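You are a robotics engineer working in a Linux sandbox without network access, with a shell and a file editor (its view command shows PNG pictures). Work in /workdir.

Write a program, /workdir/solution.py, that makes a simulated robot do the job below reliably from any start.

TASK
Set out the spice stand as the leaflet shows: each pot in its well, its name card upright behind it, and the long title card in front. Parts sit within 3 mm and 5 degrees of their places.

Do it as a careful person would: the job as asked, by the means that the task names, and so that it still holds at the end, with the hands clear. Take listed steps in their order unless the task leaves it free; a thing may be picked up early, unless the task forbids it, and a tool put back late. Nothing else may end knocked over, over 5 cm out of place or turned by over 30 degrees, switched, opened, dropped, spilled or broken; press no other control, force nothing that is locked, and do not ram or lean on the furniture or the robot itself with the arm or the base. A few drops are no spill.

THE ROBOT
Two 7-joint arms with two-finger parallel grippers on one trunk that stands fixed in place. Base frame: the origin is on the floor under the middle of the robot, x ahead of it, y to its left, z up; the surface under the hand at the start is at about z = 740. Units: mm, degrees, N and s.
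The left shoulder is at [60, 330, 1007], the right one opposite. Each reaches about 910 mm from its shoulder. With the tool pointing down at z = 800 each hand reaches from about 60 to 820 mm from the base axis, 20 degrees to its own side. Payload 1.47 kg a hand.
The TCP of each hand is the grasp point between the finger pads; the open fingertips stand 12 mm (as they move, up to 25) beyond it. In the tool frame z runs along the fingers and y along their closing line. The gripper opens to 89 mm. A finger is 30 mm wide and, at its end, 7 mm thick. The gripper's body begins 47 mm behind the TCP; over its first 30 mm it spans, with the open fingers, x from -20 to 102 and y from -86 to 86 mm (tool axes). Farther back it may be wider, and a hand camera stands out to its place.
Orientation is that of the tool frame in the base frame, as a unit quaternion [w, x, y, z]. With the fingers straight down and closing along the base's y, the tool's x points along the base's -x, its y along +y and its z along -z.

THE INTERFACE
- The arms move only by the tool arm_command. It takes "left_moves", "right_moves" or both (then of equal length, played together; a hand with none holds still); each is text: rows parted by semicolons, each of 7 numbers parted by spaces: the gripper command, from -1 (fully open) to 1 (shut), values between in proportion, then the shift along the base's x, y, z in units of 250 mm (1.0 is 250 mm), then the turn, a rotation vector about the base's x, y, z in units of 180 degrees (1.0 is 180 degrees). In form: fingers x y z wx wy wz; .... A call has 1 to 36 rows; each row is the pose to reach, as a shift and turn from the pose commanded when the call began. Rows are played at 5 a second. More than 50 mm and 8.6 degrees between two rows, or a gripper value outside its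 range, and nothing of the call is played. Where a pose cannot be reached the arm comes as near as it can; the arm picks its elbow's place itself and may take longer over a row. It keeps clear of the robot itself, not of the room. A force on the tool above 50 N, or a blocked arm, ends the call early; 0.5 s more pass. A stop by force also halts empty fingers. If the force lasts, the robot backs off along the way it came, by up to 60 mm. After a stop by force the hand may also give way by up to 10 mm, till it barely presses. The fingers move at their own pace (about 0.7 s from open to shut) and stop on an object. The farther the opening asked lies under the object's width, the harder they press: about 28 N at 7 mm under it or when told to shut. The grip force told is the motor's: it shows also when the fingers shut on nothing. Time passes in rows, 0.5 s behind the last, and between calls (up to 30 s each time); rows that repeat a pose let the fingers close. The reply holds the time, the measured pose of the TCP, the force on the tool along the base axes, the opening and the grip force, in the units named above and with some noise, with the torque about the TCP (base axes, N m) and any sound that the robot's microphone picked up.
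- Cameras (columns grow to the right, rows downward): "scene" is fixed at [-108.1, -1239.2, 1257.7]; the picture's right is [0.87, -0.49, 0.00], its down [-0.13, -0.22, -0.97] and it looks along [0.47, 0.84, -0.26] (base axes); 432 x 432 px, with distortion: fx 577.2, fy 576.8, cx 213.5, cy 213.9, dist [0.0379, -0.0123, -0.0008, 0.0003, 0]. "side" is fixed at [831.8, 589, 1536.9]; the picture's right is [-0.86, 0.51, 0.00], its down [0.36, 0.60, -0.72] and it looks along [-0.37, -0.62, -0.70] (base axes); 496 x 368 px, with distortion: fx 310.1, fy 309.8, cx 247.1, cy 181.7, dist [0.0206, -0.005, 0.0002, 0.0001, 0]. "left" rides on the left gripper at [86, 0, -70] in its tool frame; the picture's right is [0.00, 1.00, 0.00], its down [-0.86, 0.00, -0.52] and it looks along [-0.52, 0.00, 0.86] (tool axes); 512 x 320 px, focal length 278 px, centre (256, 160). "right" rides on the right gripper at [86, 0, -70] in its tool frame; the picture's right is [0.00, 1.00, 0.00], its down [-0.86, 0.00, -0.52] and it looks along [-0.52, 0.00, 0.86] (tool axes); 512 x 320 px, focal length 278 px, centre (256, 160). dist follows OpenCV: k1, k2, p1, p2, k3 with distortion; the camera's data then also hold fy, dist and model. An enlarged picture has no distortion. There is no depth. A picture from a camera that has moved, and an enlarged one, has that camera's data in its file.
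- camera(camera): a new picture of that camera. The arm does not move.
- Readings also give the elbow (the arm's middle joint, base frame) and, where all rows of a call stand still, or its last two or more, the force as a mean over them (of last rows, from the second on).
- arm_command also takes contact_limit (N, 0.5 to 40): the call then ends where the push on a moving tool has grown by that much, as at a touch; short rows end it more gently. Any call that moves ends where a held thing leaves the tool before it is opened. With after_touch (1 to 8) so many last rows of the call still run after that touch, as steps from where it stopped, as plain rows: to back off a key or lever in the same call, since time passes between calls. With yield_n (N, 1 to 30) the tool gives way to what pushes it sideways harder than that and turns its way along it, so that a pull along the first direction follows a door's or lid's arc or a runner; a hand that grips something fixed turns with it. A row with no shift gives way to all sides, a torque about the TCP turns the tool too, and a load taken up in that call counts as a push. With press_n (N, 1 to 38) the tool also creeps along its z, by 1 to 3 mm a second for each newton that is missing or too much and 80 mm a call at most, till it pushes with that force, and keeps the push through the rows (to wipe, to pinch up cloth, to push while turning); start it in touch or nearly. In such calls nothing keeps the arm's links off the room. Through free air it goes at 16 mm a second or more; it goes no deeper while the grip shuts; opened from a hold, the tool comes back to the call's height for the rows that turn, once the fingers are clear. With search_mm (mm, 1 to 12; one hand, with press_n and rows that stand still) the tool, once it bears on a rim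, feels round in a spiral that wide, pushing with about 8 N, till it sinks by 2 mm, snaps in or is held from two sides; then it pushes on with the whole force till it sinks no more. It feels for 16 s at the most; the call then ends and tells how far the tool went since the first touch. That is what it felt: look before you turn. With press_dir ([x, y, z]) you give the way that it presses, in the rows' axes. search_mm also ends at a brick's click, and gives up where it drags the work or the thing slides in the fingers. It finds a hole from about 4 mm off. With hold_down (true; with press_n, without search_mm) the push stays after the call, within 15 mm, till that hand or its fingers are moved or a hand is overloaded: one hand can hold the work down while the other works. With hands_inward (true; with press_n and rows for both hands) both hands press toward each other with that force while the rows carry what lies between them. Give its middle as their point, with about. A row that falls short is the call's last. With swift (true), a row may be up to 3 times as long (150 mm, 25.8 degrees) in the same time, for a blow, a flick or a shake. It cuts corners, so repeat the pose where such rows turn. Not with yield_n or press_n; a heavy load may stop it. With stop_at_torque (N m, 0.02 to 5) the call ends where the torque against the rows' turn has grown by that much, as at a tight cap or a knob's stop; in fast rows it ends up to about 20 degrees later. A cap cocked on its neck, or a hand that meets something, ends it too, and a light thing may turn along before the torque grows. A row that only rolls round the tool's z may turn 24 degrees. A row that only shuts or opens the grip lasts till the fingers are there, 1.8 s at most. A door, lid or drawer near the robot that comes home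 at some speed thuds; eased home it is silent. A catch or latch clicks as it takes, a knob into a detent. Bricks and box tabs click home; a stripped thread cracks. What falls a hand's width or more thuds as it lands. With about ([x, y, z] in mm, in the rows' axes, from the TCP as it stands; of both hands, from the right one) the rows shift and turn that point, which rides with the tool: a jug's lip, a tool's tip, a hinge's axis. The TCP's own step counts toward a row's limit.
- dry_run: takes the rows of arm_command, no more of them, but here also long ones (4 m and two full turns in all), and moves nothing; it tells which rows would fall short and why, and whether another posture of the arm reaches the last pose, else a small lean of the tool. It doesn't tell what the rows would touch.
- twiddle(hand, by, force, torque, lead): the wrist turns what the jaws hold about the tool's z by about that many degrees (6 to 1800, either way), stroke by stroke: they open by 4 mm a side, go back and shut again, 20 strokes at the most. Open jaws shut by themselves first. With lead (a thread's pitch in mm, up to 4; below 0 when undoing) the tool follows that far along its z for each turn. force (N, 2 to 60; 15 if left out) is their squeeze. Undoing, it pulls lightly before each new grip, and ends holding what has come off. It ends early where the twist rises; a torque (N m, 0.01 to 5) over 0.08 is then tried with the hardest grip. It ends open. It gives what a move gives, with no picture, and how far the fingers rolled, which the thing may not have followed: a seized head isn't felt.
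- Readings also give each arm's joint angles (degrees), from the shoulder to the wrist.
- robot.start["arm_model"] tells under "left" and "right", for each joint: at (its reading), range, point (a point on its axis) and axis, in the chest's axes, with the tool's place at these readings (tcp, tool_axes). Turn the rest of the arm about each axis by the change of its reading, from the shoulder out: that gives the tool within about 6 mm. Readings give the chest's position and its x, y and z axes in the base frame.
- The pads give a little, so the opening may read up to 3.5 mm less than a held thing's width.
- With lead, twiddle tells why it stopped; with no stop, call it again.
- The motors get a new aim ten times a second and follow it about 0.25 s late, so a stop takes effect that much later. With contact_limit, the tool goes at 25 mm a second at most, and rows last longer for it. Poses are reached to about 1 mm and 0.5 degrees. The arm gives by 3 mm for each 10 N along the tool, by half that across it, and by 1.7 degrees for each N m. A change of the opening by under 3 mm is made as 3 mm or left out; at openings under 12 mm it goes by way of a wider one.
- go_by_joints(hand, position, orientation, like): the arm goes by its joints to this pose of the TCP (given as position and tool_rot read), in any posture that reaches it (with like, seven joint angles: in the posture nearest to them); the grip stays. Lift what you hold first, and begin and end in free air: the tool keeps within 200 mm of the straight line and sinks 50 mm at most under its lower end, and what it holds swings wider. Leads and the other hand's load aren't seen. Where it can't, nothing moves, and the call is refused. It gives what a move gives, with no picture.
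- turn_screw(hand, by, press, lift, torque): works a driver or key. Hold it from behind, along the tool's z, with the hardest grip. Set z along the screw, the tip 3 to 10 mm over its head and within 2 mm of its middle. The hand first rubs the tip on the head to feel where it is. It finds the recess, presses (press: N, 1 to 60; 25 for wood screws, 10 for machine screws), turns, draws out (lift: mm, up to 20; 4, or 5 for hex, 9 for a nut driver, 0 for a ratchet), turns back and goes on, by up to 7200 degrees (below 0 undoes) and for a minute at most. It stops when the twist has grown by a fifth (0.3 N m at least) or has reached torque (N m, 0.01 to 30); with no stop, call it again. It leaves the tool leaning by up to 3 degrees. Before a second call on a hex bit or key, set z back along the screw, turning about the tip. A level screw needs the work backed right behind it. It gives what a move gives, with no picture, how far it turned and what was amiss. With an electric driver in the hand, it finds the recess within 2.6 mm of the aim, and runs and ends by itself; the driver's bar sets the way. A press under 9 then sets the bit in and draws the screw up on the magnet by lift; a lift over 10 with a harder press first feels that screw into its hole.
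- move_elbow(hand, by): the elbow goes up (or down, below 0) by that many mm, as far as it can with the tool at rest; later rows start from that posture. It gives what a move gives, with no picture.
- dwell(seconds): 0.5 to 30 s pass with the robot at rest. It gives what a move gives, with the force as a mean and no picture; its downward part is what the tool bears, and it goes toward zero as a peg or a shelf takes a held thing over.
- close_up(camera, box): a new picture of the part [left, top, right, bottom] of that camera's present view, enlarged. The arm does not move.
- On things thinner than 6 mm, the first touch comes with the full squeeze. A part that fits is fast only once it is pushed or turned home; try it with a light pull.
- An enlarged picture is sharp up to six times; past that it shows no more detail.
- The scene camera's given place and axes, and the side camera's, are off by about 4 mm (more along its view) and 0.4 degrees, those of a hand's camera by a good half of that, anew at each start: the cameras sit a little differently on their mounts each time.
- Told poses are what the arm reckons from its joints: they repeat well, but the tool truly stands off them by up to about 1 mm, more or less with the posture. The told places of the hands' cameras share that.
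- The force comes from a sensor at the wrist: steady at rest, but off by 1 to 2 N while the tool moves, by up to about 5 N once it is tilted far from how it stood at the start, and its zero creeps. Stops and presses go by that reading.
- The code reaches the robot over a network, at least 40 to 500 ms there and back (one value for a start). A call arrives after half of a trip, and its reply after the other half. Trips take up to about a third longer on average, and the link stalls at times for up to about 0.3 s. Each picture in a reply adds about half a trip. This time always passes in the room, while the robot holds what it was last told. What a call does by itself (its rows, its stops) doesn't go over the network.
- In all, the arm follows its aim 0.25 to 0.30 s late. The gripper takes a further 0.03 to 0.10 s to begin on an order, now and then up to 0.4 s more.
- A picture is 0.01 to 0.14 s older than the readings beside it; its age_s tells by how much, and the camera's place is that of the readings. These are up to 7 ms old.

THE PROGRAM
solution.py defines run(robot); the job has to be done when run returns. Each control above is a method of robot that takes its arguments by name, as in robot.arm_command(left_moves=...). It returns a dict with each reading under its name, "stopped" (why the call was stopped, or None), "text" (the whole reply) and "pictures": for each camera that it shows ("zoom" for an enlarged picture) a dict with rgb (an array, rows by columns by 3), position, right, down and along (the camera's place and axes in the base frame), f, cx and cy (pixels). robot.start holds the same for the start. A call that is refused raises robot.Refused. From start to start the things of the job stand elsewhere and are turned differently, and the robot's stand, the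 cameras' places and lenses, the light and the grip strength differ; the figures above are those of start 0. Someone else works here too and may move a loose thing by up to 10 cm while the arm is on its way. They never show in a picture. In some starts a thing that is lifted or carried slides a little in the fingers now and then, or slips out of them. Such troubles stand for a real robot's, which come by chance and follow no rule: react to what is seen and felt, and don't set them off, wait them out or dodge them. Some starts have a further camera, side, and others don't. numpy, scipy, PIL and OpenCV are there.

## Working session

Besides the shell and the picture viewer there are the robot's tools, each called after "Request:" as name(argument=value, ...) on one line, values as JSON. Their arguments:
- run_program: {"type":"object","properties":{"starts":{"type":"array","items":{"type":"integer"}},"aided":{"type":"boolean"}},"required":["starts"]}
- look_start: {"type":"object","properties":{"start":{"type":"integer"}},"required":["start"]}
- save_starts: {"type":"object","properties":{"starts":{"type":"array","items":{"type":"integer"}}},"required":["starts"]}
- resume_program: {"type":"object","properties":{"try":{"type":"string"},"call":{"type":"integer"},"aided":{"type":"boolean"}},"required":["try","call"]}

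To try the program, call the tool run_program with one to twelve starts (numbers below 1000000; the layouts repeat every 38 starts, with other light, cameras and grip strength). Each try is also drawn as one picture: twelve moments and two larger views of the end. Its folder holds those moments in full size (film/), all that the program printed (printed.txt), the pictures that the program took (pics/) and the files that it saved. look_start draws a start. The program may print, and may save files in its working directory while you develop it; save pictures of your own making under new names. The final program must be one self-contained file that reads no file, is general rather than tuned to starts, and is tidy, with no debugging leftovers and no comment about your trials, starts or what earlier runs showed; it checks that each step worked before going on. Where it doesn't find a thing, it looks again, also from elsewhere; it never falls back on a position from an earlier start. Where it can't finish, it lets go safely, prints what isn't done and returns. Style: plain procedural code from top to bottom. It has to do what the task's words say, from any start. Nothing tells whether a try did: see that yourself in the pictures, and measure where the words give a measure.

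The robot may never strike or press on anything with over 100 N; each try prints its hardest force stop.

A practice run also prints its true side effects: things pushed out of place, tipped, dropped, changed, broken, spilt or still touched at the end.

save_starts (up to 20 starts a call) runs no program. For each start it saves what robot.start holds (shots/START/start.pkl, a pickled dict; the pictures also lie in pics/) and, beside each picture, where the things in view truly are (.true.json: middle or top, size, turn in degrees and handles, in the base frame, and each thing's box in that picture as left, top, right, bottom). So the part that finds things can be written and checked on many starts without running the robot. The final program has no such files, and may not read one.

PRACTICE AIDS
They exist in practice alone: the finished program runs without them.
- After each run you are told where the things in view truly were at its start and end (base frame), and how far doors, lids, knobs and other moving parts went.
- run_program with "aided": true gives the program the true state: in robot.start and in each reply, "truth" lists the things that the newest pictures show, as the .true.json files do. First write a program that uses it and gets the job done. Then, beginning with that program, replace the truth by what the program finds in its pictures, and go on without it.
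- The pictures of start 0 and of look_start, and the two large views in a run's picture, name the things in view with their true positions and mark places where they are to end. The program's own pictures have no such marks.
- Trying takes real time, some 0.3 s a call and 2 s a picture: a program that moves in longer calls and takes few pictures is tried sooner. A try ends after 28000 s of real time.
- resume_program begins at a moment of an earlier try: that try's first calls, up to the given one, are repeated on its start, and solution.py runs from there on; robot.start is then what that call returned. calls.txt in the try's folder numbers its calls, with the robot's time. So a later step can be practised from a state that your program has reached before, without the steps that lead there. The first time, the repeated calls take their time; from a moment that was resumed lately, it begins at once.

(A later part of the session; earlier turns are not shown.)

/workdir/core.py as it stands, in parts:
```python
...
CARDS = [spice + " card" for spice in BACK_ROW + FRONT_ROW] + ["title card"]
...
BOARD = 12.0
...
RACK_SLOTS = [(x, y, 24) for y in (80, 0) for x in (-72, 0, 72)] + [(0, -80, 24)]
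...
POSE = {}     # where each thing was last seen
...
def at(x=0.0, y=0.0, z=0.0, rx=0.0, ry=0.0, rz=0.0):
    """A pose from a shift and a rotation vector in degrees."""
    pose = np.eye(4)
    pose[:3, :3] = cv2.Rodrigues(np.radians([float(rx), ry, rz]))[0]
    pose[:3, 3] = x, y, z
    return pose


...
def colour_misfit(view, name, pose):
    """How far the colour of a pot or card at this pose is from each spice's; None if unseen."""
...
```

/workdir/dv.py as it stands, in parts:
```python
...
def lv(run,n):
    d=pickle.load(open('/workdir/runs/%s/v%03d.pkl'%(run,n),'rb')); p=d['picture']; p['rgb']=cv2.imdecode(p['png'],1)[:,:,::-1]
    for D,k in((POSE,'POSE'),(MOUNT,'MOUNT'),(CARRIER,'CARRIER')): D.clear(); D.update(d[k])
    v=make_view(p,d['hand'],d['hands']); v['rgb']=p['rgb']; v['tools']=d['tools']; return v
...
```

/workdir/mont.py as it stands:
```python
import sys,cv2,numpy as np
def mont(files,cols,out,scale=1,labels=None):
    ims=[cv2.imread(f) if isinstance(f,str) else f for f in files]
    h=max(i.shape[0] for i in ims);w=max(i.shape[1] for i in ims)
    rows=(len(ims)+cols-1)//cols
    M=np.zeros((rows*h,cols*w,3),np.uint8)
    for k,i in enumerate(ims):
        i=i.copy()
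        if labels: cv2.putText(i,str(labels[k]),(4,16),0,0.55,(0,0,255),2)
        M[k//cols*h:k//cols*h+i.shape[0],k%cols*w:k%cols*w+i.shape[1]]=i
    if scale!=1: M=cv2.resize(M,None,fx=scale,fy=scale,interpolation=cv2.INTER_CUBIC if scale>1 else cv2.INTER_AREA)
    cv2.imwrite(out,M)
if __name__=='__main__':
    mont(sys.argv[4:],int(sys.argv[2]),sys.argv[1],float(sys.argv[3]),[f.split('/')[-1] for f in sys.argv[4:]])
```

```bash
cd /workdir && cat src/e_work.py
```

```text
# ----------------------------------------------------------------- planning

HOVER = DEPTH + 18  # how far above its seat a part is measured
LEEWAY = 38  # how far from its place the stand may be left
HAND_SKIN = {opening: skin(hand_boxes(opening)) for opening in (14, 60)}


def hand_for(name):
    return "left" if name in POTS else "right"


def approach_opening(name):
    return 60 if name in POTS else 14


def grips(name):
    """The hand's possible poses in a part's frame, each with a cost."""
    if name in POTS:
        return [(at(z=POT_HEIGHT - 8, ry=-tilt) @ DOWN @ at(z=-12), abs(tilt - 5) / 4) for tilt in (0, 5, 10, 15)]
    length, height = CARD_SIZE[name]
    choices = []
    for x, flip, tilt in itertools.product((0, -37, 37) if length > 100 else (0,), (0, 180), range(-40, 41, 5)):
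        overlap = 0.5 - 15 * np.sin(np.radians(abs(tilt))) if length > 100 else 13
        grip = at(x, 0, height - overlap, rz=flip) @ at(ry=tilt) @ DOWN @ at(z=-12)
        choices.append((grip, (tilt / 12) ** 2 * (5 if length > 100 else 1) + abs(x) / 10))
    return choices


def pose_cost(name, pose, lift, obstacles=None):
    """A cost for the hand's pose at a part: for strain on the arm and, with obstacles, for lack of room."""
    hand = hand_for(name)
    total = strain(hand, pose) + strain(hand, raised(pose, lift))
    total += 30 * max(0, pose[0, 0] - 0.3)  # the camera keeps away from what stands behind
    total += abs(roll(hand, pose) - (70 if hand == "left" else 270)) / 40
    if obstacles and total < 300:
        gap = clearance(placed(pose, HAND_SKIN[approach_opening(name)]), obstacles)
        total += max(0, 6 - gap) ** 2 / 2 + 30 * max(0, 0.5 - gap)
    return total


def plan_seat(name, stand, grip, obstacles=None):
    """The cheapest way to seat a part held by this grip: the cost, and its seat in the stand's frame."""
    seats = [SEAT[name] @ at(rz=turn) for turn in (range(0, 360, 10) if name in POTS else [0])]
    options = [(pose_cost(name, stand @ seat @ grip, HOVER, obstacles), seat) for seat in seats]
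    return min(options, key=lambda option: option[0])


def plan_take(name, stand, obstacles=None):
    """The cheapest way to take a part so that it can be seated.

    Returns the cost, how the part turns as it is gripped, and the hand's pose in its frame then.
    """
    if name in POTS:
        turns = [(at(rz=turn), 0) for turn in range(0, 360, 10)]
    else:
        turns = [(at(rx=lean), 6 * lean ** 2) for lean in (0, -1, 1, -2, 2)]
    options = []
    for grip, price in grips(name):
        price += plan_seat(name, stand, grip, obstacles)[0]
        options += [(price + extra + pose_cost(name, POSE[name] @ turn @ grip, DEPTH, obstacles), turn, grip)
                    for turn, extra in turns]
    return min(options, key=lambda option: option[0])


def near_face():
    """The stand's side that faces the robot: a pose on it, with x pointing at the stand's weight."""
    faces = [POSE["stand"] @ at(y=15, rz=turn) @ at(x=-depth) for turn, depth in ((0, 111), (90, 111), (180, 111), (270, 81))]
    return max(faces, key=lambda face: face[0, 0])


def plan_pull():
    """How far to draw the stand toward the robot so that all its places are in easy reach."""
    stand, inward = POSE["stand"], -near_face()[:3, 0]
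    outline, obstacles = placed(stand, skin(BOXES["stand"])), things("stand")
    waiting, options = [name for name in STEPS if name in POSE and CARRIER.get(name) != "stand"], []
    for distance in (0, 20, LEEWAY + 2, 60, 75, 90, 105, 120):
        shifts = [distance * at(rz=turn)[:3, :3] @ inward for turn in (0, -6, 6, -12, 12)]
        gaps = [min(clearance(outline + k * shift, obstacles) for k in (0.25, 0.5, 0.75, 1)) for shift in shifts]
        shift, gap = max(zip(shifts, gaps), key=lambda option: min(option[1], 6))
        cost = sum(plan_take(name, at(*shift) @ stand)[0] for name in waiting)
        options.append((cost + (distance > 0) * (15 + distance / 3 + 10 * max(0, 3 - gap))
                        + 30 * (distance > LEEWAY + 2), shift))
    return min(options, key=lambda option: option[0])[1]


def watch_pose(name):
    """Where the left hand sees a card's slot nearly face on, clear of the right arm."""
    seat = POSE["stand"] @ SEAT[name]
    target = placed(seat, (0, 0, HOVER))
    arm = np.linspace(SHOULDER["right"][:2], target[:2], 40)
    options = []
    for side, turn in itertools.product((90, -90), range(-45, 46, 5)):
        bearing = heading(seat[:, 0]) + side + turn
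        if not -115 < (bearing + 180) % 360 - 180 < 0:
            continue
        pose = viewpoint("left", target, bearing, 56, 310)
        room = norm(arm - placed(pose, (0, 0, -247))[:2], axis=1).min()
        options.append((strain("left", pose) + abs(turn) / 2 + max(0, 200 - room) / 2, pose))
    return min(options, key=lambda option: option[0])[1]


# ----------------------------------------------------------------- the work

def lower(hand, goal, step=3, limit=4):
    """Go down by feel; returns how far above the goal the hand came to rest."""
    move(hand, goal, step=step, still=2, limit=limit)
    return tool(hand)[2, 3] - goal[2, 3]


def rise(hand, by):
    move(hand, eased(hand, raised(AIM[hand], by)), step=15, still=3)


def stand_view(hand):
    """A new view of the stand, in which it has been measured again."""
    view = take_view(hand)
    if not follow(view, "stand"):
        raise Trouble("the stand is not where it was")
    return view


def draw_stand_near():
    """Take the stand by the wall between two empty wells and draw it within easy reach."""
    filled = [SEAT[name][:2, 3] for name in load("stand") if name in POTS]
    walls = [(x, y, z) for _, y, z in WELLS[::3] for x in (-37, 37) if all(norm(well - (x, y)) > 40 for well in filled)]
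    hands = [hand for hand in SHOULDER if not load(hand)]
    shift, options = plan_pull(), []
    if not walls or not shift.any():
        return
    for hand, (x, y, z), flip, tilt in itertools.product(hands, walls, (90, 270), (0, 6, 12)):
        grip = at(x, y, z - 9 + tilt / 4, rz=flip) @ at(ry=-tilt) @ DOWN @ at(z=-fingertip(42))
        pose = POSE["stand"] @ grip
        gap = clearance(placed(pose, skin(hand_boxes(42)[-3:])), things())
        cost = strain(hand, pose) + strain(hand, at(*shift) @ pose) + 30 * max(0, pose[0, 0] - 0.3)
        options.append((cost + tilt / 2 + z / 5 + max(0, 10 - gap) ** 2, hand, grip))
    _, hand, grip = min(options, key=lambda option: option[0])
    park(other(hand))
    travel(hand, eased(hand, raised(POSE["stand"] @ grip, 60)), 44)
    stand_view(hand)
    goal = at(*shift) @ POSE["stand"]
    if lower(hand, POSE["stand"] @ grip) < 3:
        set_fingers(hand, 20)
        if width(hand) > 24:
            before = tool(hand)
            move(hand, goal @ grip, step=5, still=3, limit=25)
            note("stand", at(*(tool(hand) - before)[:2, 3]) @ POSE["stand"])
        set_fingers(hand, 44)
    rise(hand, 60)
    stand_view(hand)
    if norm((POSE["stand"] - goal)[:2, 3]) > 15:
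        raise Trouble("the stand did not come along")


def push_stand_back():
    """Ease the stand back toward where it was drawn from, with two fingertips on its near face."""
    way, face = (ROBOT["home"] - POSE["stand"])[:3, 3], near_face()
    if norm(way) < LEEWAY + 6 or way @ face[:3, 0] < norm(way) / 2:
        return
    shift = at(*way * (1 - (LEEWAY - 8) / norm(way)))
    pose = face @ at(z=12, ry=-16) @ DOWN @ at(15, 0, -fingertip(75))
    hand = min(SHOULDER, key=lambda hand: strain(hand, pose) + strain(hand, shift @ pose))
    grip, away = inv(POSE["stand"]) @ pose, at(*-18 * face[:3, 0])
    park(other(hand))
    travel(hand, raised(away @ pose, 110), 75)
    stand_view(hand)
    before = POSE["stand"]
    move(hand, raised(away @ before @ grip, 50), step=20, still=0)
    if lower(hand, away @ before @ grip, 5) < 3:
        move(hand, at(*-8 * face[:3, 0]) @ before @ grip, step=3, still=0, limit=25)
        move(hand, shift @ before @ grip, step=1, still=3, limit=25)
        note("stand", at(*(tool(hand) - before @ grip)[:2, 3]) @ before)
    move(hand, away @ AIM[hand], step=3, still=0)
    rise(hand, 110)
    stand_view(hand)
    if norm((ROBOT["home"] - POSE["stand"])[:3, 3]) > LEEWAY + 6:
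        raise Trouble("the stand did not slide back")


def look_again(name):
    """Find a part anew, with all that stands about it."""
    if CARRIER.get(name) == "stand":
        raise Trouble("the stand is not where it was")
    if CARRIER.get(name) == "rack":
        find_cards(POSE["rack"][:2, 3])
    elif name in find_pots(POSE[name][:2, 3]):
        ROBOT["lost at"] = POSE.pop(name)
        raise Trouble("the %s was not found" % name)


def still_there(view, name):
    """Look at a part from above before taking it; returns whether all is where it was."""
    before = dict(POSE)
    if name in CARRIER:
        seen = follow(view, CARRIER[name])
    else:
        found = spot_pots(view, POSE[name], [pot for pot in POTS if pot not in CARRIER], 120)
        POSE.update(found)
        seen = name in found
    if not seen:
        look_again(name)
    return seen and all(norm((POSE[thing] - pose)[:3, 3]) < 6 for thing, pose in before.items())


def take(name):
    """Pick a part up."""
    hand = hand_for(name)
    for _ in range(5):
        _, turn, grip = plan_take(name, POSE["stand"], things(name))
        travel(hand, eased(hand, raised(POSE[name] @ turn @ grip, 70)), approach_opening(name))
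        if not still_there(take_view(hand), name):
            continue
        move(hand, eased(hand, raised(POSE[name] @ turn @ grip, 40)), step=15, still=0)
        if lower(hand, POSE[name] @ turn @ grip, 5, 6) < 3:
            set_fingers(hand, 30 if name in POTS else 0)
            if holds(hand, name):
                POSE[name], CARRIER[name] = tool(hand) @ inv(grip), hand
                ROBOT["taken at"] = tool(hand)
                move(hand, raised(AIM[hand], DEPTH + 2), step=6)
                return
            set_fingers(hand, approach_opening(name))
        rise(hand, 70)
        look_again(name)
    raise Trouble("the %s could not be taken" % name)


def watch(name):
    """A close view of a card and the stand, from the left hand, tied to the stand's known pose."""
    view = take_view("left", placed(POSE["stand"] @ SEAT[name], (0, 0, HOVER)), 250)
    guesses = [POSE["stand"]] + sweep(view, POSE["stand"], EDGES["stand"], 8, [0])
    pose, quality = best_fit(view, "stand", guesses, (3, 3, 1.5, 0.15, 0.15, 0.4))
    if quality < SURE:
        raise Trouble("the stand is not where it was")
    view["pose"] = POSE["stand"] @ inv(pose) @ view["pose"]
    return view


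def measure_held(name):
    """Measure the stand, and how the part lies in the fingers."""
    hand = hand_for(name)
    view = stand_view(hand)
    if name in POTS:
        guess = POSE[name] @ at(rz=heading((inv(POSE[name]) @ tool(hand))[:, 1]) - 90)
        spreads = (5, 0.7, 5, 0.5, 6, 0)
        pose, quality = fit(view, name, guess, spreads, 4)
        if quality < 0.8:
            slid = [guess @ at(x, 0, z + 30, ry=turn) @ at(z=-30)
                    for x in (-7, 0, 7) for z in (-12, -6, 0, 6, 12) for turn in (-14, 0, 14)]
            pose, quality = best_fit(view, name, [pose] + slid, spreads)
        pose = pose @ inv(guess) @ POSE[name]
    else:
        view = watch(name)
        face = POSE[name] @ at(z=CARD_SIZE[name][1] / 2, rx=90)
        edges = placed_edges(inv(face) @ POSE[name], EDGES[name])
        slid = sweep(view, face, edges, 25, np.arange(-30, 31, 1.5), 2, 1)
        pose, quality = best_fit(view, name, [POSE[name]] + [pose @ inv(face) @ POSE[name] for pose in slid],
                                 (5, 0.05, 5, 0.02, 5, 0.02))
    if quality < 0.45:
        raise Trouble("the %s is not seen in the fingers" % name)
    POSE[name] = pose


def seating(name, seat, lift):
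    """The hand's pose that brings the part it holds this far above its seat."""
    return raised(POSE["stand"] @ seat, lift) @ inv(POSE[name]) @ tool(hand_for(name))


def steady_card(hand, pose):
    """Stand a card on its edge: the fingers close in without gripping it, and open again."""
    move(hand, pose, opening=4.2, still=7)
    set_fingers(hand, 13)


def seat_part(name):
    """Bring the held part over its place, set it in and let go."""
    hand = hand_for(name)
    _, seat = plan_seat(name, POSE["stand"], inv(POSE[name]) @ tool(hand), things(name))
    travel(hand, eased(hand, seating(name, seat, HOVER)))
    for _ in range(6):
        expected = seating(name, seat, 0)
        measure_held(name)
        change = parts(inv(expected) @ seating(name, seat, 0))
        if norm(change[:3]) > 6 or norm(change[3:]) > 4:
            travel(hand, eased(hand, seating(name, seat, HOVER)))
            continue
        move(hand, seating(name, seat, DEPTH + 6), step=8)
        goal = seating(name, seat, 0.3)
        short = lower(hand, goal, 2.5)
        if 3 < short < DEPTH - 4:
            short = lower(hand, goal, 1.5, 7)
        if short < 5:
            CARRIER[name], resting = "stand", tool(hand)
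            set_fingers(hand, approach_opening(name) - 1)
            POSE[name] = POSE["stand"] @ seat
            if name in CARDS:
                steady_card(hand, resting)
            move(hand, raised(AIM[hand], 28), step=10, still=0)
            rise(hand, 40)
            return
        move(hand, eased(hand, raised(AIM[hand], HOVER - short)), step=8, still=3)
    raise Trouble("the %s does not go into its place" % name)


def how_it_sits(view, name):
    """What a view from above shows of a part in its place: "right", "leaning" or "unseen"."""
    seat = POSE["stand"] @ SEAT[name]
    if name in POTS:
        pose, quality = fit(view, name, seat, (2, 2, 1, 1, 1, 0), 3)
    else:
        guesses = [seat @ at(rx=lean) for lean in (0, -5, 5)]
        pose, quality = best_fit(view, name, guesses, (1.2, 0.5, 0.7, 1.5, 0.7, 0.2))
    off = parts(inv(seat) @ pose)
    if quality < 0.5 or norm(off[:3]) > 3:
        return "unseen"
    POSE[name] = pose
    return "leaning" if name in CARDS and abs(off[3]) > 2.2 else "right"


def straighten(name):
    """Reach over the top of a card that leans in its slot, and stand it up."""
    seat, (length, height) = POSE["stand"] @ SEAT[name], CARD_SIZE[name]
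    overlap, opening = (13, 14) if name == "title card" else (7, 20)
    foot = seat @ at(y=0.8 * np.sign(parts(inv(seat) @ POSE[name])[3]))
    points, options = skin(hand_boxes(opening)), []
    for hand, x, flip, tilt in itertools.product(SHOULDER, (-37, 37) if length > 100 else (0,), (0, 180), range(-50, 51, 10)):
        pose = foot @ at(x, 0, height - overlap + 15 * np.sin(np.radians(abs(tilt))), rz=flip) @ at(ry=tilt)
        pose = pose @ DOWN @ at(z=-fingertip(opening))
        gap = clearance(placed(pose, points), things(name))
        cost = strain(hand, pose) + strain(hand, raised(pose, 20)) + 30 * max(0, pose[0, 0] - 0.3)
        options.append((cost + (tilt / 12) ** 2 + max(0, 3 - gap) ** 2 + 8 * (hand == "left"), hand, pose))
    _, hand, pose = min(options, key=lambda option: option[0])
    park(other(hand))
    travel(hand, eased(hand, raised(pose, 40)), opening)
    pose = inv(POSE["stand"]) @ pose
    stand_view(hand)
    pose = POSE["stand"] @ pose
    move(hand, raised(pose, overlap + 4), step=10, still=0)
    if lower(hand, pose, 3, 3) < 3:
        steady_card(hand, pose)
    move(hand, raised(AIM[hand], 18), step=10, still=0)
    rise(hand, 35)


def look_at(target, distance, turn=0):
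    """A slanting view of a point of the stand, across its slots."""
    stand, options = POSE["stand"], []
    for hand, side in itertools.product(SHOULDER, (90, -90)):
        pose = viewpoint(hand, placed(stand, target), heading(stand[:, 0]) + side + turn, 27, distance)
        cost = strain(hand, pose) + 30 * max(0, pose[0, 0] - 0.3) + norm((pose - tool(hand))[:3, 3]) / 40
        options.append((cost + 100 * bool(load(hand)), hand, pose))
    _, hand, pose = min(options, key=lambda option: option[0])
    park(other(hand))
    travel(hand, pose, FULLY_OPEN)
    return stand_view(hand)


def check_part(name, just_set):
    """Look closely at a part in its place and mend what is amiss; returns whether it sat right."""
    state = how_it_sits(stand_view(hand_for(name)), name) if just_set else "unseen"
    for turn in (20, -35):
        if state == "unseen":
            state = how_it_sits(look_at(placed(SEAT[name], (0, 0, 35)), 220, turn), name)
    if state == "leaning":
        straighten(name)
    if state == "unseen":
        del CARRIER[name]
        ROBOT["lost at"] = POSE.pop(name)
    return state == "right"


def find_lost(name):
    if name in POTS and name not in find_pots(ROBOT["lost at"][:2, 3]):
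        return
    raise Trouble("the %s was not found" % name)


def set_part(name):
    """Get a part into its place, from wherever it is, and see that it sits right."""
    for _ in range(5):
        to_set = CARRIER.get(name) != "stand"
        if to_set:
            if name not in POSE:
                park("right")
                find_lost(name)
            if name in POTS:
                park("right")
            else:
                travel("left", watch_pose(name), FULLY_OPEN)
            if name not in load(hand_for(name)):
                take(name)
            seat_part(name)
        if check_part(name, to_set):
            return
    raise Trouble("the %s does not sit right" % name)


def inspect():
    """Look the whole stand over; returns the parts that are not seen to sit right."""
    view = look_at((0, 0, 60), 300)
    return [name for name in STEPS if how_it_sits(view, name) != "right"]


def regroup():
    """After any trouble: lift the hands clear, and find the stand again."""
    for hand in ("right", "left"):
        park(hand)
    find_stand("right" if load("left") else "left", POSE["stand"][:2, 3])
    park("right")


def persist(step, *arguments):
    """Do a step; after trouble, regroup and try again."""
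    for _ in range(3):
        try:
            return step(*arguments)
        except (Trouble, ROBOT["robot"].Refused) as trouble:
            print("trying again:", trouble)
            regroup()
            if step is set_part:
                persist(draw_stand_near)
    return step(*arguments)


def survey():
    """Find the stand, the pots and the cards."""
    for hand in SHOULDER:
        park(hand)
    calibrate("left", (650, 20))
    x, y = POSE["stand"][:2, 3]
    if find_pots((x, y + 245)):
        raise Trouble("the pots were not all found")
    park("left")
    calibrate("right", (x, y))
    find_cards((x, y - 270))


def withdraw(hand):
    """Put back what a hand still holds, and take the hand out of the way."""
    for name in load(hand):
        travel(hand, eased(hand, raised(ROBOT["taken at"], 40)))
        lower(hand, ROBOT["taken at"])
        del CARRIER[name]
        set_fingers(hand, approach_opening(name))
    park(hand)


def run(robot):
    ROBOT.update(robot=robot, readings=robot.start)
    for hand in SHOULDER:
        AIM[hand], OPENING[hand], MOUNT[hand] = tool(hand), FULLY_OPEN, at()
    try:
        survey()
        persist(draw_stand_near)
        for name in STEPS:
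            persist(set_part, name)
        persist(push_stand_back)
        for name in persist(inspect):
            persist(set_part, name)
        print("The spice stand is set out.")
    except (Trouble, robot.Refused) as trouble:
        print("Not finished: %s." % trouble)
        print("Not in place:", ", ".join(name for name in STEPS if CARRIER.get(name) != "stand") or "nothing")
    for hand in ("right", "left"):
        try:
            withdraw(hand)
        except (Trouble, robot.Refused) as trouble:
            print("The %s hand is not clear: %s." % (hand, trouble))
```

Request:
run_program(starts=[1,31,36,9,11,6,32,33], aided=true)

```text
start 1: the program ran to its end; ended at 585 s after 307 calls; force stops 0; side effects: none; picture: runs/024_start1/film.png
truly, at the start (base frame, mm): spice stand middle [682.0, 75.0, 768.0], turned -91.0 degrees; paprika pot middle [698.0, 262.0, 771.0], turned -89.0 degrees; paprika name card middle [770.0, -283.0, 785.0], turned -86.0 degrees; turmeric pot middle [616.0, 342.0, 771.0], turned -89.0 degrees; turmeric name card middle [761.0, -140.0, 785.0], turned -86.0 degrees; oregano pot middle [781.0, 257.0, 771.0], turned -99.0 degrees; oregano name card middle [681.0, -145.0, 785.0], turned -86.0 degrees; salt pot middle [696.0, 344.0, 771.0], turned -89.0 degrees; salt name card middle [690.0, -289.0, 785.0], turned -86.0 degrees; pepper pot middle [618.0, 261.0, 771.0], turned -89.0 degrees; pepper name card middle [766.0, -212.0, 785.0], turned -86.0 degrees; sumac pot middle [776.0, 345.0, 771.0], turned -89.0 degrees; sumac name card middle [686.0, -217.0, 785.0], turned -86.0 degrees; long title card middle [606.0, -222.0, 771.0], turned -86.0 degrees; blue lead middle [606.0, -610.0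, 743.0]; red lead middle [606.0, -460.0, 743.0]
truly, at the end (base frame, mm): spice stand middle [647.0, 70.0, 768.0], turned -91.0 degrees; paprika pot middle [604.0, 144.0, 776.0], turned -87.0 degrees; paprika name card middle [644.0, 143.0, 790.0], turned -91.0 degrees; turmeric pot middle [603.0, 70.0, 776.0], turned -120.0 degrees; turmeric name card middle [643.0, 70.0, 790.0], turned -91.0 degrees; oregano pot middle [602.0, -3.0, 776.0], turned -103.0 degrees; oregano name card middle [642.0, -3.0, 790.0], turned -91.0 degrees; salt pot middle [689.0, 143.0, 802.0], turned -107.0 degrees; salt name card middle [729.0, 142.0, 816.0], turned -91.0 degrees; pepper pot middle [688.0, 69.0, 802.0], turned -101.0 degrees; pepper name card middle [728.0, 69.0, 816.0], turned -91.0 degrees; sumac pot middle [687.0, -4.0, 802.0], turned -100.0 degrees; sumac name card middle [727.0, -4.0, 816.0], turned -91.0 degrees; long title card middle [560.0, 72.0, 765.0], turned -91.0 degrees; red lead middle [606.0, -460.0, 743.0]; blue lead middle [606.0, -610.0, 743.0]
real 321 s [" ['turmeric card']"] straighten 1 ['The spice stand is set out.'] VERDICT ok worst 1.5

start 31: the program ran to its end; ended at 557 s after 289 calls; force stops 0; side effects: none; picture: runs/024_start31/film.png
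truly, at the start (base frame, mm): spice stand middle [685.0, -76.0, 768.0], turned -92.0 degrees; paprika pot middle [682.0, 118.0, 771.0], turned -89.0 degrees; paprika name card middle [737.0, -428.0, 785.0], turned -101.0 degrees; turmeric pot middle [600.0, 198.0, 771.0], turned -89.0 degrees; turmeric name card middle [765.0, -287.0, 785.0], turned -101.0 degrees; oregano pot middle [762.0, 120.0, 771.0], turned -89.0 degrees; oregano name card middle [687.0, -272.0, 785.0], turned -101.0 degrees; salt pot middle [680.0, 200.0, 771.0], turned -89.0 degrees; salt name card middle [658.0, -413.0, 785.0], turned -101.0 degrees; pepper pot middle [602.0, 116.0, 771.0], turned -89.0 degrees; pepper name card middle [751.0, -358.0, 785.0], turned -101.0 degrees; sumac pot middle [751.0, 190.0, 771.0], turned 47.0 degrees; sumac name card middle [673.0, -342.0, 785.0], turned -101.0 degrees; long title card middle [594.0, -326.0, 771.0], turned -101.0 degrees; grey pot board middle [681.0, 159.0, 746.0], turned -89.0 degrees
truly, at the end (base frame, mm): spice stand middle [646.0, -71.0, 768.0], turned -91.0 degrees; paprika pot middle [603.0, 4.0, 776.0], turned -97.0 degrees; paprika name card middle [643.0, 2.0, 790.0], turned -91.0 degrees; turmeric pot middle [602.0, -70.0, 776.0], turned -109.0 degrees; turmeric name card middle [641.0, -70.0, 790.0], turned -91.0 degrees; oregano pot middle [600.0, -143.0, 776.0], turned -103.0 degrees; oregano name card middle [640.0, -143.0, 790.0], turned -92.0 degrees; salt pot middle [688.0, 2.0, 802.0], turned -97.0 degrees; salt name card middle [728.0, 0.0, 816.0], turned -91.0 degrees; pepper pot middle [687.0, -72.0, 802.0], turned -109.0 degrees; pepper name card middle [726.0, -72.0, 816.0], turned -91.0 degrees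; sumac pot middle [685.0, -145.0, 802.0], turned -6.0 degrees; sumac name card middle [725.0, -145.0, 816.0], turned -91.0 degrees; long title card middle [558.0, -69.0, 765.0], turned -91.0 degrees; red lead middle [606.0, -610.0, 743.0]; grey card board middle [672.0, -342.0, 752.0], turned -101.0 degrees
real 312 s [" ['salt card']"] straighten 0 ['The spice stand is set out.'] VERDICT ok worst 2.1

start 36: the program ran to its end; ended at 561 s after 298 calls; force stops 0; side effects: none; picture: runs/024_start36/film.png
truly, at the start (base frame, mm): spice stand middle [692.0, -81.0, 768.0], turned -92.0 degrees; paprika pot middle [673.0, 135.0, 771.0], turned 114.0 degrees; paprika name card middle [743.0, -446.0, 785.0], turned -96.0 degrees; turmeric pot middle [608.0, 204.0, 771.0], turned -89.0 degrees; turmeric name card middle [758.0, -303.0, 785.0], turned -96.0 degrees; oregano pot middle [769.0, 124.0, 771.0], turned -89.0 degrees; oregano name card middle [678.0, -295.0, 785.0], turned -96.0 degrees; salt pot middle [672.0, 208.0, 771.0], turned 0.0 degrees; salt name card middle [664.0, -438.0, 785.0], turned -96.0 degrees; pepper pot middle [609.0, 122.0, 771.0], turned -89.0 degrees; pepper name card middle [751.0, -374.0, 785.0], turned -96.0 degrees; sumac pot middle [759.0, 190.0, 771.0], turned 175.0 degrees; sumac name card middle [671.0, -366.0, 785.0], turned -96.0 degrees; long title card middle [592.0, -358.0, 771.0], turned -96.0 degrees; grey pot board middle [689.0, 164.0, 746.0], turned -89.0 degrees
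truly, at the end (base frame, mm): spice stand middle [653.0, -73.0, 768.0], turned -91.0 degrees; paprika pot middle [610.0, 1.0, 776.0], turned 94.0 degrees; paprika name card middle [650.0, 0.0, 790.0], turned -90.0 degrees; turmeric pot middle [609.0, -73.0, 776.0], turned -124.0 degrees; turmeric name card middle [650.0, -73.0, 790.0], turned -91.0 degrees; oregano pot middle [608.0, -146.0, 776.0], turned -99.0 degrees; oregano name card middle [648.0, -146.0, 790.0], turned -91.0 degrees; salt pot middle [695.0, 0.0, 802.0], turned -9.0 degrees; salt name card middle [735.0, -2.0, 816.0], turned -91.0 degrees; pepper pot middle [694.0, -74.0, 802.0], turned -128.0 degrees; pepper name card middle [734.0, -74.0, 816.0], turned -91.0 degrees; sumac pot middle [693.0, -147.0, 802.0], turned 108.0 degrees; sumac name card middle [733.0, -147.0, 816.0], turned -91.0 degrees; long title card middle [567.0, -72.0, 765.0], turned -91.0 degrees; red lead middle [606.0, -610.0, 743.0]; grey card board middle [671.0, -366.0, 752.0], turned -96.0 degrees
real 304 s [' []'] straighten 0 ['The spice stand is set out.'] VERDICT ok worst 1.6

start 9: the program ran to its end; ended at 500 s after 301 calls; force stops 0; side effects: none; picture: runs/024_start9/film.png
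truly, at the start (base frame, mm): spice stand middle [619.0, -91.0, 768.0], turned -87.0 degrees; paprika pot middle [639.0, 100.0, 771.0], turned -86.0 degrees; paprika name card middle [684.0, -441.0, 785.0], turned -92.0 degrees; turmeric pot middle [553.0, 176.0, 771.0], turned -86.0 degrees; turmeric name card middle [688.0, -297.0, 785.0], turned -92.0 degrees; oregano pot middle [699.0, 125.0, 771.0], turned -73.0 degrees; oregano name card middle [608.0, -294.0, 785.0], turned -92.0 degrees; salt pot middle [633.0, 182.0, 771.0], turned -86.0 degrees; salt name card middle [604.0, -438.0, 785.0], turned -92.0 degrees; pepper pot middle [559.0, 95.0, 771.0], turned -86.0 degrees; pepper name card middle [686.0, -369.0, 785.0], turned -92.0 degrees; sumac pot middle [712.0, 188.0, 771.0], turned -86.0 degrees; sumac name card middle [606.0, -366.0, 785.0], turned -92.0 degrees; long title card middle [526.0, -364.0, 771.0], turned -92.0 degrees; grey pot board middle [636.0, 141.0, 746.0], turned -86.0 degrees; grey card board middle [606.0, -366.0, 752.0], turned -92.0 degrees
truly, at the end (base frame, mm): spice stand middle [590.0, -95.0, 768.0], turned -88.0 degrees; paprika pot middle [545.0, -23.0, 776.0], turned -103.0 degrees; paprika name card middle [583.0, -22.0, 790.0], turned -88.0 degrees; turmeric pot middle [547.0, -97.0, 776.0], turned -104.0 degrees; turmeric name card middle [587.0, -96.0, 790.0], turned -88.0 degrees; oregano pot middle [549.0, -170.0, 776.0], turned -111.0 degrees; oregano name card middle [588.0, -170.0, 790.0], turned -88.0 degrees; salt pot middle [630.0, -20.0, 802.0], turned -70.0 degrees; salt name card middle [668.0, -20.0, 816.0], turned -89.0 degrees; pepper pot middle [631.0, -95.0, 802.0], turned -114.0 degrees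; pepper name card middle [670.0, -93.0, 816.0], turned -88.0 degrees; sumac pot middle [634.0, -168.0, 802.0], turned 156.0 degrees; sumac name card middle [673.0, -167.0, 816.0], turned -88.0 degrees; long title card middle [503.0, -98.0, 765.0], turned -88.0 degrees; grey card board middle [606.0, -366.0, 752.0], turned -92.0 degrees; red lead middle [556.0, -610.0, 743.0]
real 282 s [" ['pepper card']"] straighten 1 ['The spice stand is set out.'] VERDICT ok worst 1.8

start 11: the program ran to its end; ended at 457 s after 278 calls; force stops 0; side effects: none; picture: runs/024_start11/film.png
truly, at the start (base frame, mm): spice stand middle [596.0, -98.0, 768.0], turned -93.0 degrees; paprika pot middle [613.0, 124.0, 771.0], turned -91.0 degrees; paprika name card middle [681.0, -424.0, 785.0], turned -93.0 degrees; turmeric pot middle [539.0, 192.0, 771.0], turned -90.0 degrees; turmeric name card middle [688.0, -280.0, 785.0], turned -93.0 degrees; oregano pot middle [699.0, 110.0, 771.0], turned -90.0 degrees; oregano name card middle [608.0, -277.0, 785.0], turned -93.0 degrees; salt pot middle [619.0, 192.0, 771.0], turned -90.0 degrees; salt name card middle [601.0, -420.0, 785.0], turned -93.0 degrees; pepper pot middle [539.0, 110.0, 771.0], turned -90.0 degrees; pepper name card middle [685.0, -352.0, 785.0], turned -93.0 degrees; sumac pot middle [710.0, 192.0, 771.0], turned -120.0 degrees; sumac name card middle [605.0, -348.0, 785.0], turned -93.0 degrees; long title card middle [525.0, -345.0, 771.0], turned -93.0 degrees; grey card board middle [605.0, -348.0, 752.0], turned -93.0 degrees; red plug middle [665.0, -572.0, 747.0], turned -90.0 degrees
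truly, at the end (base frame, mm): spice stand middle [578.0, -96.0, 768.0], turned -94.0 degrees; paprika pot middle [540.0, -19.0, 776.0], turned -105.0 degrees; paprika name card middle [579.0, -22.0, 790.0], turned -94.0 degrees; turmeric pot middle [536.0, -94.0, 776.0], turned -113.0 degrees; turmeric name card middle [574.0, -95.0, 790.0], turned -93.0 degrees; oregano pot middle [530.0, -167.0, 776.0], turned -114.0 degrees; oregano name card middle [569.0, -170.0, 790.0], turned -94.0 degrees; salt pot middle [625.0, -25.0, 802.0], turned -103.0 degrees; salt name card middle [663.0, -27.0, 816.0], turned -94.0 degrees; pepper pot middle [620.0, -99.0, 802.0], turned -135.0 degrees; pepper name card middle [659.0, -101.0, 816.0], turned -94.0 degrees; sumac pot middle [615.0, -172.0, 802.0], turned 176.0 degrees; sumac name card middle [654.0, -175.0, 816.0], turned -94.0 degrees; long title card middle [492.0, -91.0, 765.0], turned -93.0 degrees; red lead middle [556.0, -610.0, 743.0]; grey card board middle [604.0, -348.0, 752.0], turned -92.0 degrees
real 264 s [' []'] straighten 0 ['The spice stand is set out.'] VERDICT ok worst 1.3

start 6: the program ran to its end; ended at 573 s after 294 calls; force stops 0; side effects: none; picture: runs/024_start6/film.png
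truly, at the start (base frame, mm): spice stand middle [652.0, 60.0, 768.0], turned -84.0 degrees; paprika pot middle [676.0, 275.0, 771.0], turned -151.0 degrees; paprika name card middle [772.0, -286.0, 785.0], turned -90.0 degrees; turmeric pot middle [604.0, 344.0, 771.0], turned -84.0 degrees; turmeric name card middle [772.0, -142.0, 785.0], turned -90.0 degrees; oregano pot middle [782.0, 278.0, 771.0], turned -164.0 degrees; oregano name card middle [692.0, -142.0, 785.0], turned -90.0 degrees; salt pot middle [683.0, 352.0, 771.0], turned -84.0 degrees; salt name card middle [692.0, -286.0, 785.0], turned -90.0 degrees; pepper pot middle [612.0, 262.0, 771.0], turned -84.0 degrees; pepper name card middle [772.0, -214.0, 785.0], turned -90.0 degrees; sumac pot middle [751.0, 352.0, 771.0], turned 161.0 degrees; sumac name card middle [692.0, -214.0, 785.0], turned -90.0 degrees; long title card middle [612.0, -214.0, 771.0], turned -90.0 degrees; blue lead middle [606.0, -610.0, 743.0]; yellow lead middle [606.0, -760.0, 743.0]
truly, at the end (base frame, mm): spice stand middle [612.0, 56.0, 768.0], turned -85.0 degrees; paprika pot middle [562.0, 125.0, 776.0], turned -166.0 degrees; paprika name card middle [601.0, 128.0, 790.0], turned -84.0 degrees; turmeric pot middle [568.0, 52.0, 776.0], turned -119.0 degrees; turmeric name card middle [608.0, 55.0, 790.0], turned -85.0 degrees; oregano pot middle [575.0, -21.0, 776.0], turned -172.0 degrees; oregano name card middle [614.0, -17.0, 790.0], turned -85.0 degrees; salt pot middle [646.0, 133.0, 802.0], turned -88.0 degrees; salt name card middle [685.0, 136.0, 816.0], turned -85.0 degrees; pepper pot middle [653.0, 59.0, 802.0], turned -100.0 degrees; pepper name card middle [692.0, 63.0, 816.0], turned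 -85.0 degrees; sumac pot middle [660.0, -14.0, 802.0], turned 130.0 degrees; sumac name card middle [699.0, -10.0, 816.0], turned -85.0 degrees; long title card middle [525.0, 48.0, 765.0], turned -85.0 degrees; red lead middle [606.0, -460.0, 743.0]; blue lead middle [606.0, -610.0, 743.0]
real 311 s [' []'] straighten 0 ['The spice stand is set out.'] VERDICT ok worst 1.5

start 32: the program ran to its end; ended at 629 s after 294 calls; force stops 0; side effects: none; picture: runs/024_start32/film.png
truly, at the start (base frame, mm): spice stand middle [646.0, 117.0, 768.0], turned -93.0 degrees; paprika pot middle [663.0, 305.0, 771.0], turned -84.0 degrees; paprika name card middle [759.0, -216.0, 785.0], turned -95.0 degrees; turmeric pot middle [575.0, 378.0, 771.0], turned -84.0 degrees; turmeric name card middle [773.0, -73.0, 785.0], turned -95.0 degrees; oregano pot middle [743.0, 313.0, 771.0], turned -84.0 degrees; oregano name card middle [693.0, -66.0, 785.0], turned -95.0 degrees; salt pot middle [655.0, 386.0, 771.0], turned -84.0 degrees; salt name card middle [680.0, -209.0, 785.0], turned -95.0 degrees; pepper pot middle [584.0, 296.0, 771.0], turned -84.0 degrees; pepper name card middle [766.0, -145.0, 785.0], turned -95.0 degrees; sumac pot middle [743.0, 399.0, 771.0], turned 39.0 degrees; sumac name card middle [686.0, -137.0, 785.0], turned -95.0 degrees; long title card middle [607.0, -130.0, 771.0], turned -95.0 degrees; blue lead middle [606.0, -560.0, 743.0]; red lead middle [606.0, -410.0, 743.0]
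truly, at the end (base frame, mm): spice stand middle [613.0, 117.0, 768.0], turned -94.0 degrees; paprika pot middle [574.0, 193.0, 776.0], turned -95.0 degrees; paprika name card middle [614.0, 190.0, 790.0], turned -93.0 degrees; turmeric pot middle [569.0, 120.0, 776.0], turned -108.0 degrees; turmeric name card middle [609.0, 117.0, 790.0], turned -94.0 degrees; oregano pot middle [564.0, 47.0, 776.0], turned -120.0 degrees; oregano name card middle [603.0, 45.0, 790.0], turned -95.0 degrees; salt pot middle [659.0, 187.0, 802.0], turned -96.0 degrees; salt name card middle [698.0, 184.0, 816.0], turned -94.0 degrees; pepper pot middle [654.0, 114.0, 802.0], turned -98.0 degrees; pepper name card middle [693.0, 112.0, 816.0], turned -94.0 degrees; sumac pot middle [649.0, 41.0, 802.0], turned 12.0 degrees; sumac name card middle [688.0, 39.0, 816.0], turned -94.0 degrees; long title card middle [526.0, 123.0, 765.0], turned -94.0 degrees; red lead middle [606.0, -410.0, 743.0]; blue lead middle [606.0, -560.0, 743.0]
real 324 s [" ['salt card']"] straighten 0 ['The spice stand is set out.'] VERDICT ok worst 1.8

start 33: the program ran to its end; ended at 83 s after 33 calls; force stops 0; side effects: none; picture: runs/024_start33/film.png
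truly, at the start (base frame, mm): spice stand middle [669.0, 69.0, 768.0], turned -91.0 degrees; paprika pot middle [677.0, 267.0, 771.0], turned -82.0 degrees; paprika name card middle [773.0, -264.0, 785.0], turned -83.0 degrees; turmeric pot middle [585.0, 337.0, 771.0], turned -82.0 degrees; turmeric name card middle [755.0, -121.0, 785.0], turned -83.0 degrees; oregano pot middle [768.0, 267.0, 771.0], turned 34.0 degrees; oregano name card middle [676.0, -130.0, 785.0], turned -83.0 degrees; salt pot middle [664.0, 349.0, 771.0], turned -82.0 degrees; salt name card middle [693.0, -273.0, 785.0], turned -83.0 degrees; pepper pot middle [581.0, 250.0, 771.0], turned -89.0 degrees; pepper name card middle [764.0, -192.0, 785.0], turned -83.0 degrees; sumac pot middle [761.0, 375.0, 771.0], turned -103.0 degrees; sumac name card middle [685.0, -202.0, 785.0], turned -83.0 degrees; long title card middle [605.0, -211.0, 771.0], turned -83.0 degrees; blue lead middle [606.0, -610.0, 743.0]; grey pot board middle [670.0, 308.0, 746.0], turned -82.0 degrees
truly, at the end (base frame, mm): spice stand middle [669.0, 69.0, 768.0], turned -91.0 degrees; paprika pot middle [677.0, 267.0, 771.0], turned -82.0 degrees; paprika name card middle [773.0, -264.0, 785.0], turned -83.0 degrees; turmeric pot middle [585.0, 337.0, 771.0], turned -82.0 degrees; turmeric name card middle [755.0, -121.0, 785.0], turned -83.0 degrees; oregano pot middle [768.0, 267.0, 771.0], turned 34.0 degrees; oregano name card middle [676.0, -130.0, 785.0], turned -83.0 degrees; salt pot middle [664.0, 349.0, 771.0], turned -82.0 degrees; salt name card middle [693.0, -273.0, 785.0], turned -83.0 degrees; pepper pot middle [581.0, 250.0, 771.0], turned -89.0 degrees; pepper name card middle [764.0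, -192.0, 785.0], turned -83.0 degrees; sumac pot middle [761.0, 375.0, 771.0], turned -103.0 degrees; sumac name card middle [685.0, -202.0, 785.0], turned -83.0 degrees; long title card middle [605.0, -211.0, 771.0], turned -83.0 degrees; red lead middle [606.0, -460.0, 743.0]; blue lead middle [606.0, -610.0, 743.0]
real 58 s [] straighten 0 ['Not finished: the cards were not all found in their rack.', 'Not in place: salt pot, pepper pot, sumac pot, salt card, pepper card, sumac card, paprika'] VERDICT ['salt pot [-206.  -52.  -31.] tilt 0', 'pepper pot [-179. -133.  -31.] tilt 0', 'sumac pot [-382.   45.  -31.] tilt 0', 'salt card [416. -51. -31.] tilt 0', 'pepper card [259.  19. -31.] tilt 0', 'sumac card [197. -60. -31.] tilt 0', 'paprika pot [-124.   48.   -5.] tilt 0', 'turmeric pot [-266.  -46.   -5.] tilt 0', 'oregano pot [-274.  139.   -5.] tilt 0', 'paprika card [405. 114.  -5.] tilt 0', 'turmeric card [188.  93.  -5.] tilt 0', 'oregano card [125.  14.  -5.] tilt 0', 'title card [281.  28.   6.] tilt 0'] worst 420.8
```

```bash
cd /workdir && cat dv.py && grep -v " mv " runs/024_start33/log.txt | cut -c1-200; ls runs/024_start33
```

```text
import pickle,glob,time,sys
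for f in sorted(glob.glob('/workdir/src/[a-e]_*.py')): exec(open(f).read())
from mont import mont
np.set_printoptions(precision=2,suppress=True,linewidth=170)
def lv(run,n):
    d=pickle.load(open('/workdir/runs/%s/v%03d.pkl'%(run,n),'rb')); p=d['picture']; p['rgb']=cv2.imdecode(p['png'],1)[:,:,::-1]
    for D,k in((POSE,'POSE'),(MOUNT,'MOUNT'),(CARRIER,'CARRIER')): D.clear(); D.update(d[k])
    v=make_view(p,d['hand'],d['hands']); v['rgb']=p['rgb']; v['tools']=d['tools']; return v
def draw(v,names=(),sc=2,r=12):
    im=cv2.resize(np.ascontiguousarray(v['rgb'][:,:,::-1]),None,fx=sc,fy=sc,interpolation=cv2.INTER_CUBIC)
    for n in names:
        n,T=(n,POSE[n]) if isinstance(n,str) else n
        e=EDGES[n][in_sight(v,n,T,EDGES[n][:,:3])]
        for x,y in pixels(v,camera_pose(v),placed(T,e[:,:3])): cv2.circle(im,(int((x*sc-0.5)*16),int((y*sc-0.5)*16)),r,(0,255,0) if n in('stand','rack') else (255,0,255),-1,cv2.LINE_AA,4)
    return im
if __name__=='__main__':
    run=sys.argv[1]; sc=float(sys.argv[2]); ims=[]; ns=[int(a) for a in sys.argv[3:] if a.isdigit()]
    for n in ns:
        v=lv(run,n); ims.append(draw(v,[] if 'raw' in sys.argv else list(POSE),sc))
    mont(ims,max(1,int(1600/512/sc)),'/workdir/v/a.png',1,ns)
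   2.6   park left [ 560.  480. 1020.] [ -18.    8.    2.   98.   -0.   74. -122.] 
   8.5   park right [ 560. -480. 1019.] [ -19.    9.    3.   98.   -0.   74. -121.] 
  12.2   fit v1 stand [670.5  70.4 740.   -0.   -0.  -90.4] q 0.91
  24.2   fit v1 stand [669.3  70.1 741.9   0.1   0.1 -90.4] q 0.92
  24.2   fit v2 stand [668.8  71.  741.7  -0.1   0.4 -90.3] q 0.90
  24.2   fit v3 stand [668.1  67.7 741.5   0.3  -0.2 -90.3] q 0.89
  24.2 MOUNT left [ 1.3  -2.1   0.52  0.01 -0.26 -0.01]
  33.0   fit v4 pot board [667.4 308.2 740.    0.    0.   98.6] q 0.73
  33.0 POTS missing [] {'salt': [664.0, 350.0, 752.0], 'pepp': [581.0, 251.0, 752.0], 'suma': [760.0, 376.0, 752.0], 'papr': [676.0, 269.0, 752.0], 'turm': [585.0, 338.0, 752.0], 'oreg': [767.0, 268.0
  35.3   park left [ 560.  480. 1020.] [ -18.    8.    2.   98.    0.   74. -122.] 
  39.4   fit v5 stand [670.7  68.9 740.   -0.   -0.  -90.7] q 0.90
  51.3   fit v5 stand [670.   68.9 741.3   0.1  -0.3 -90.7] q 0.90
  51.3   fit v6 stand [670.5  67.2 741.3  -0.   -0.2 -90.7] q 0.87
  51.3   fit v7 stand [668.2  68.6 741.5   0.3   0.1 -90.6] q 0.89
  51.3 MOUNT right [-1.15 -0.29  0.88  0.21  0.01  0.07]
  60.4   fit v8 rack [ 684.5 -202.9  740.     0.     0.   -83.4] q 0.81
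  64.8   fit v9 rack [ 684.2 -202.7  740.     0.     0.   -83.4] q 0.79
  69.7   fit v10 rack [ 684.7 -202.3  740.     0.     0.   -83.4] q 0.80
  73.9   fit v11 rack [ 683.9 -202.6  740.     0.     0.   -83.5] q 0.75
  78.8   fit v12 rack [ 684.3 -202.3  740.     0.     0.   -83.4] q 0.76
Not finished: the cards were not all found in their rack.
Not in place: salt pot, pepper pot, sumac pot, salt card, pepper card, sumac card, paprika pot, turmeric pot, oregano pot, paprika card, turmeric card, oregano card, title card
  82.3   park right [ 559. -481. 1020.] [ -18.    8.    2.   98.    0.   74. -122.] 
  82.3   park left [ 560.  480. 1020.] [ -18.    8.    2.   98.   -0.   74. -122.] 
calls.txt
film
film.png
log.txt
pics
printed.txt
solution.py
v001.pkl
v002.pkl
v003.pkl
v004.pkl
v005.pkl
v006.pkl
v007.pkl
v008.pkl
v009.pkl
v010.pkl
v011.pkl
v012.pkl
```

```bash
cd /workdir && python3 dv.py 024_start33 1.5 8 9 10 11 raw && cat > t7.py <<'E'
from dv import *
for n in (9,10,11,12):
    v=lv('024_start33',n)
    for k in CARDS: POSE.pop(k,None)
    for j,(s,shape) in enumerate(zip(RACK_SLOTS,CARDS)):
        m=colour_misfit(v,shape,POSE['rack']@at(s[0],s[1],BOARD))
        print(n,j,{k[:4]:round(float(x),2) for k,x in m.items()} if m else None)
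E
python3 t7.py
```

```text
9 0 {'salt': 0.91, 'pepp': 0.92, 'suma': 1.14, 'papr': 0.66, 'turm': 0.25, 'oreg': 0.82, 'titl': 1.41}
9 1 {'salt': 0.37, 'pepp': 0.11, 'suma': 0.41, 'papr': 0.53, 'turm': 0.62, 'oreg': 0.36, 'titl': 0.64}
9 2 {'salt': 0.81, 'pepp': 0.76, 'suma': 0.79, 'papr': 0.18, 'turm': 0.55, 'oreg': 0.89, 'titl': 1.26}
9 3 {'salt': 0.41, 'pepp': 0.36, 'suma': 0.69, 'papr': 0.72, 'turm': 0.51, 'oreg': 0.08, 'titl': 0.72}
9 4 {'salt': 0.35, 'pepp': 0.28, 'suma': 0.13, 'papr': 0.52, 'turm': 0.78, 'oreg': 0.58, 'titl': 0.61}
9 5 {'salt': 0.17, 'pepp': 0.29, 'suma': 0.45, 'papr': 0.5, 'turm': 0.5, 'oreg': 0.35, 'titl': 0.7}
9 6 {'salt': 0.3, 'pepp': 0.2, 'suma': 0.34, 'papr': 0.77, 'turm': 0.84, 'oreg': 0.39, 'titl': 0.34}
10 0 {'salt': 0.9, 'pepp': 0.91, 'suma': 1.13, 'papr': 0.65, 'turm': 0.24, 'oreg': 0.8, 'titl': 1.4}
10 1 {'salt': 0.38, 'pepp': 0.12, 'suma': 0.41, 'papr': 0.54, 'turm': 0.62, 'oreg': 0.36, 'titl': 0.64}
10 2 {'salt': 0.8, 'pepp': 0.76, 'suma': 0.79, 'papr': 0.17, 'turm': 0.54, 'oreg': 0.89, 'titl': 1.26}
10 3 {'salt': 0.43, 'pepp': 0.37, 'suma': 0.7, 'papr': 0.73, 'turm': 0.51, 'oreg': 0.1, 'titl': 0.73}
10 4 {'salt': 0.38, 'pepp': 0.3, 'suma': 0.11, 'papr': 0.53, 'turm': 0.81, 'oreg': 0.61, 'titl': 0.62}
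10 5 {'salt': 0.17, 'pepp': 0.29, 'suma': 0.45, 'papr': 0.5, 'turm': 0.5, 'oreg': 0.34, 'titl': 0.7}
10 6 {'salt': 0.29, 'pepp': 0.17, 'suma': 0.33, 'papr': 0.75, 'turm': 0.82, 'oreg': 0.38, 'titl': 0.37}
11 0 {'salt': 0.85, 'pepp': 0.86, 'suma': 1.07, 'papr': 0.61, 'turm': 0.19, 'oreg': 0.76, 'titl': 1.35}
11 1 {'salt': 0.34, 'pepp': 0.1, 'suma': 0.35, 'papr': 0.52, 'turm': 0.64, 'oreg': 0.39, 'titl': 0.62}
11 2 {'salt': 0.69, 'pepp': 0.65, 'suma': 0.7, 'papr': 0.08, 'turm': 0.48, 'oreg': 0.79, 'titl': 1.16}
11 3 {'salt': 0.4, 'pepp': 0.36, 'suma': 0.69, 'papr': 0.73, 'turm': 0.51, 'oreg': 0.08, 'titl': 0.71}
11 4 {'salt': 0.35, 'pepp': 0.3, 'suma': 0.1, 'papr': 0.54, 'turm': 0.8, 'oreg': 0.6, 'titl': 0.61}
11 5 {'salt': 0.16, 'pepp': 0.3, 'suma': 0.45, 'papr': 0.51, 'turm': 0.51, 'oreg': 0.35, 'titl': 0.7}
11 6 {'salt': 0.3, 'pepp': 0.21, 'suma': 0.34, 'papr': 0.78, 'turm': 0.85, 'oreg': 0.4, 'titl': 0.33}
12 0 {'salt': 0.91, 'pepp': 0.92, 'suma': 1.14, 'papr': 0.66, 'turm': 0.25, 'oreg': 0.82, 'titl': 1.41}
12 1 {'salt': 0.39, 'pepp': 0.13, 'suma': 0.42, 'papr': 0.53, 'turm': 0.62, 'oreg': 0.37, 'titl': 0.65}
12 2 {'salt': 0.83, 'pepp': 0.78, 'suma': 0.82, 'papr': 0.2, 'turm': 0.54, 'oreg': 0.91, 'titl': 1.29}
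12 3 {'salt': 0.43, 'pepp': 0.36, 'suma': 0.7, 'papr': 0.73, 'turm': 0.51, 'oreg': 0.1, 'titl': 0.73}
12 4 {'salt': 0.38, 'pepp': 0.31, 'suma': 0.11, 'papr': 0.53, 'turm': 0.81, 'oreg': 0.62, 'titl': 0.62}
12 5 {'salt': 0.17, 'pepp': 0.29, 'suma': 0.45, 'papr': 0.5, 'turm': 0.5, 'oreg': 0.35, 'titl': 0.7}
12 6 {'salt': 0.24, 'pepp': 0.13, 'suma': 0.33, 'papr': 0.69, 'turm': 0.76, 'oreg': 0.34, 'titl': 0.42}
```

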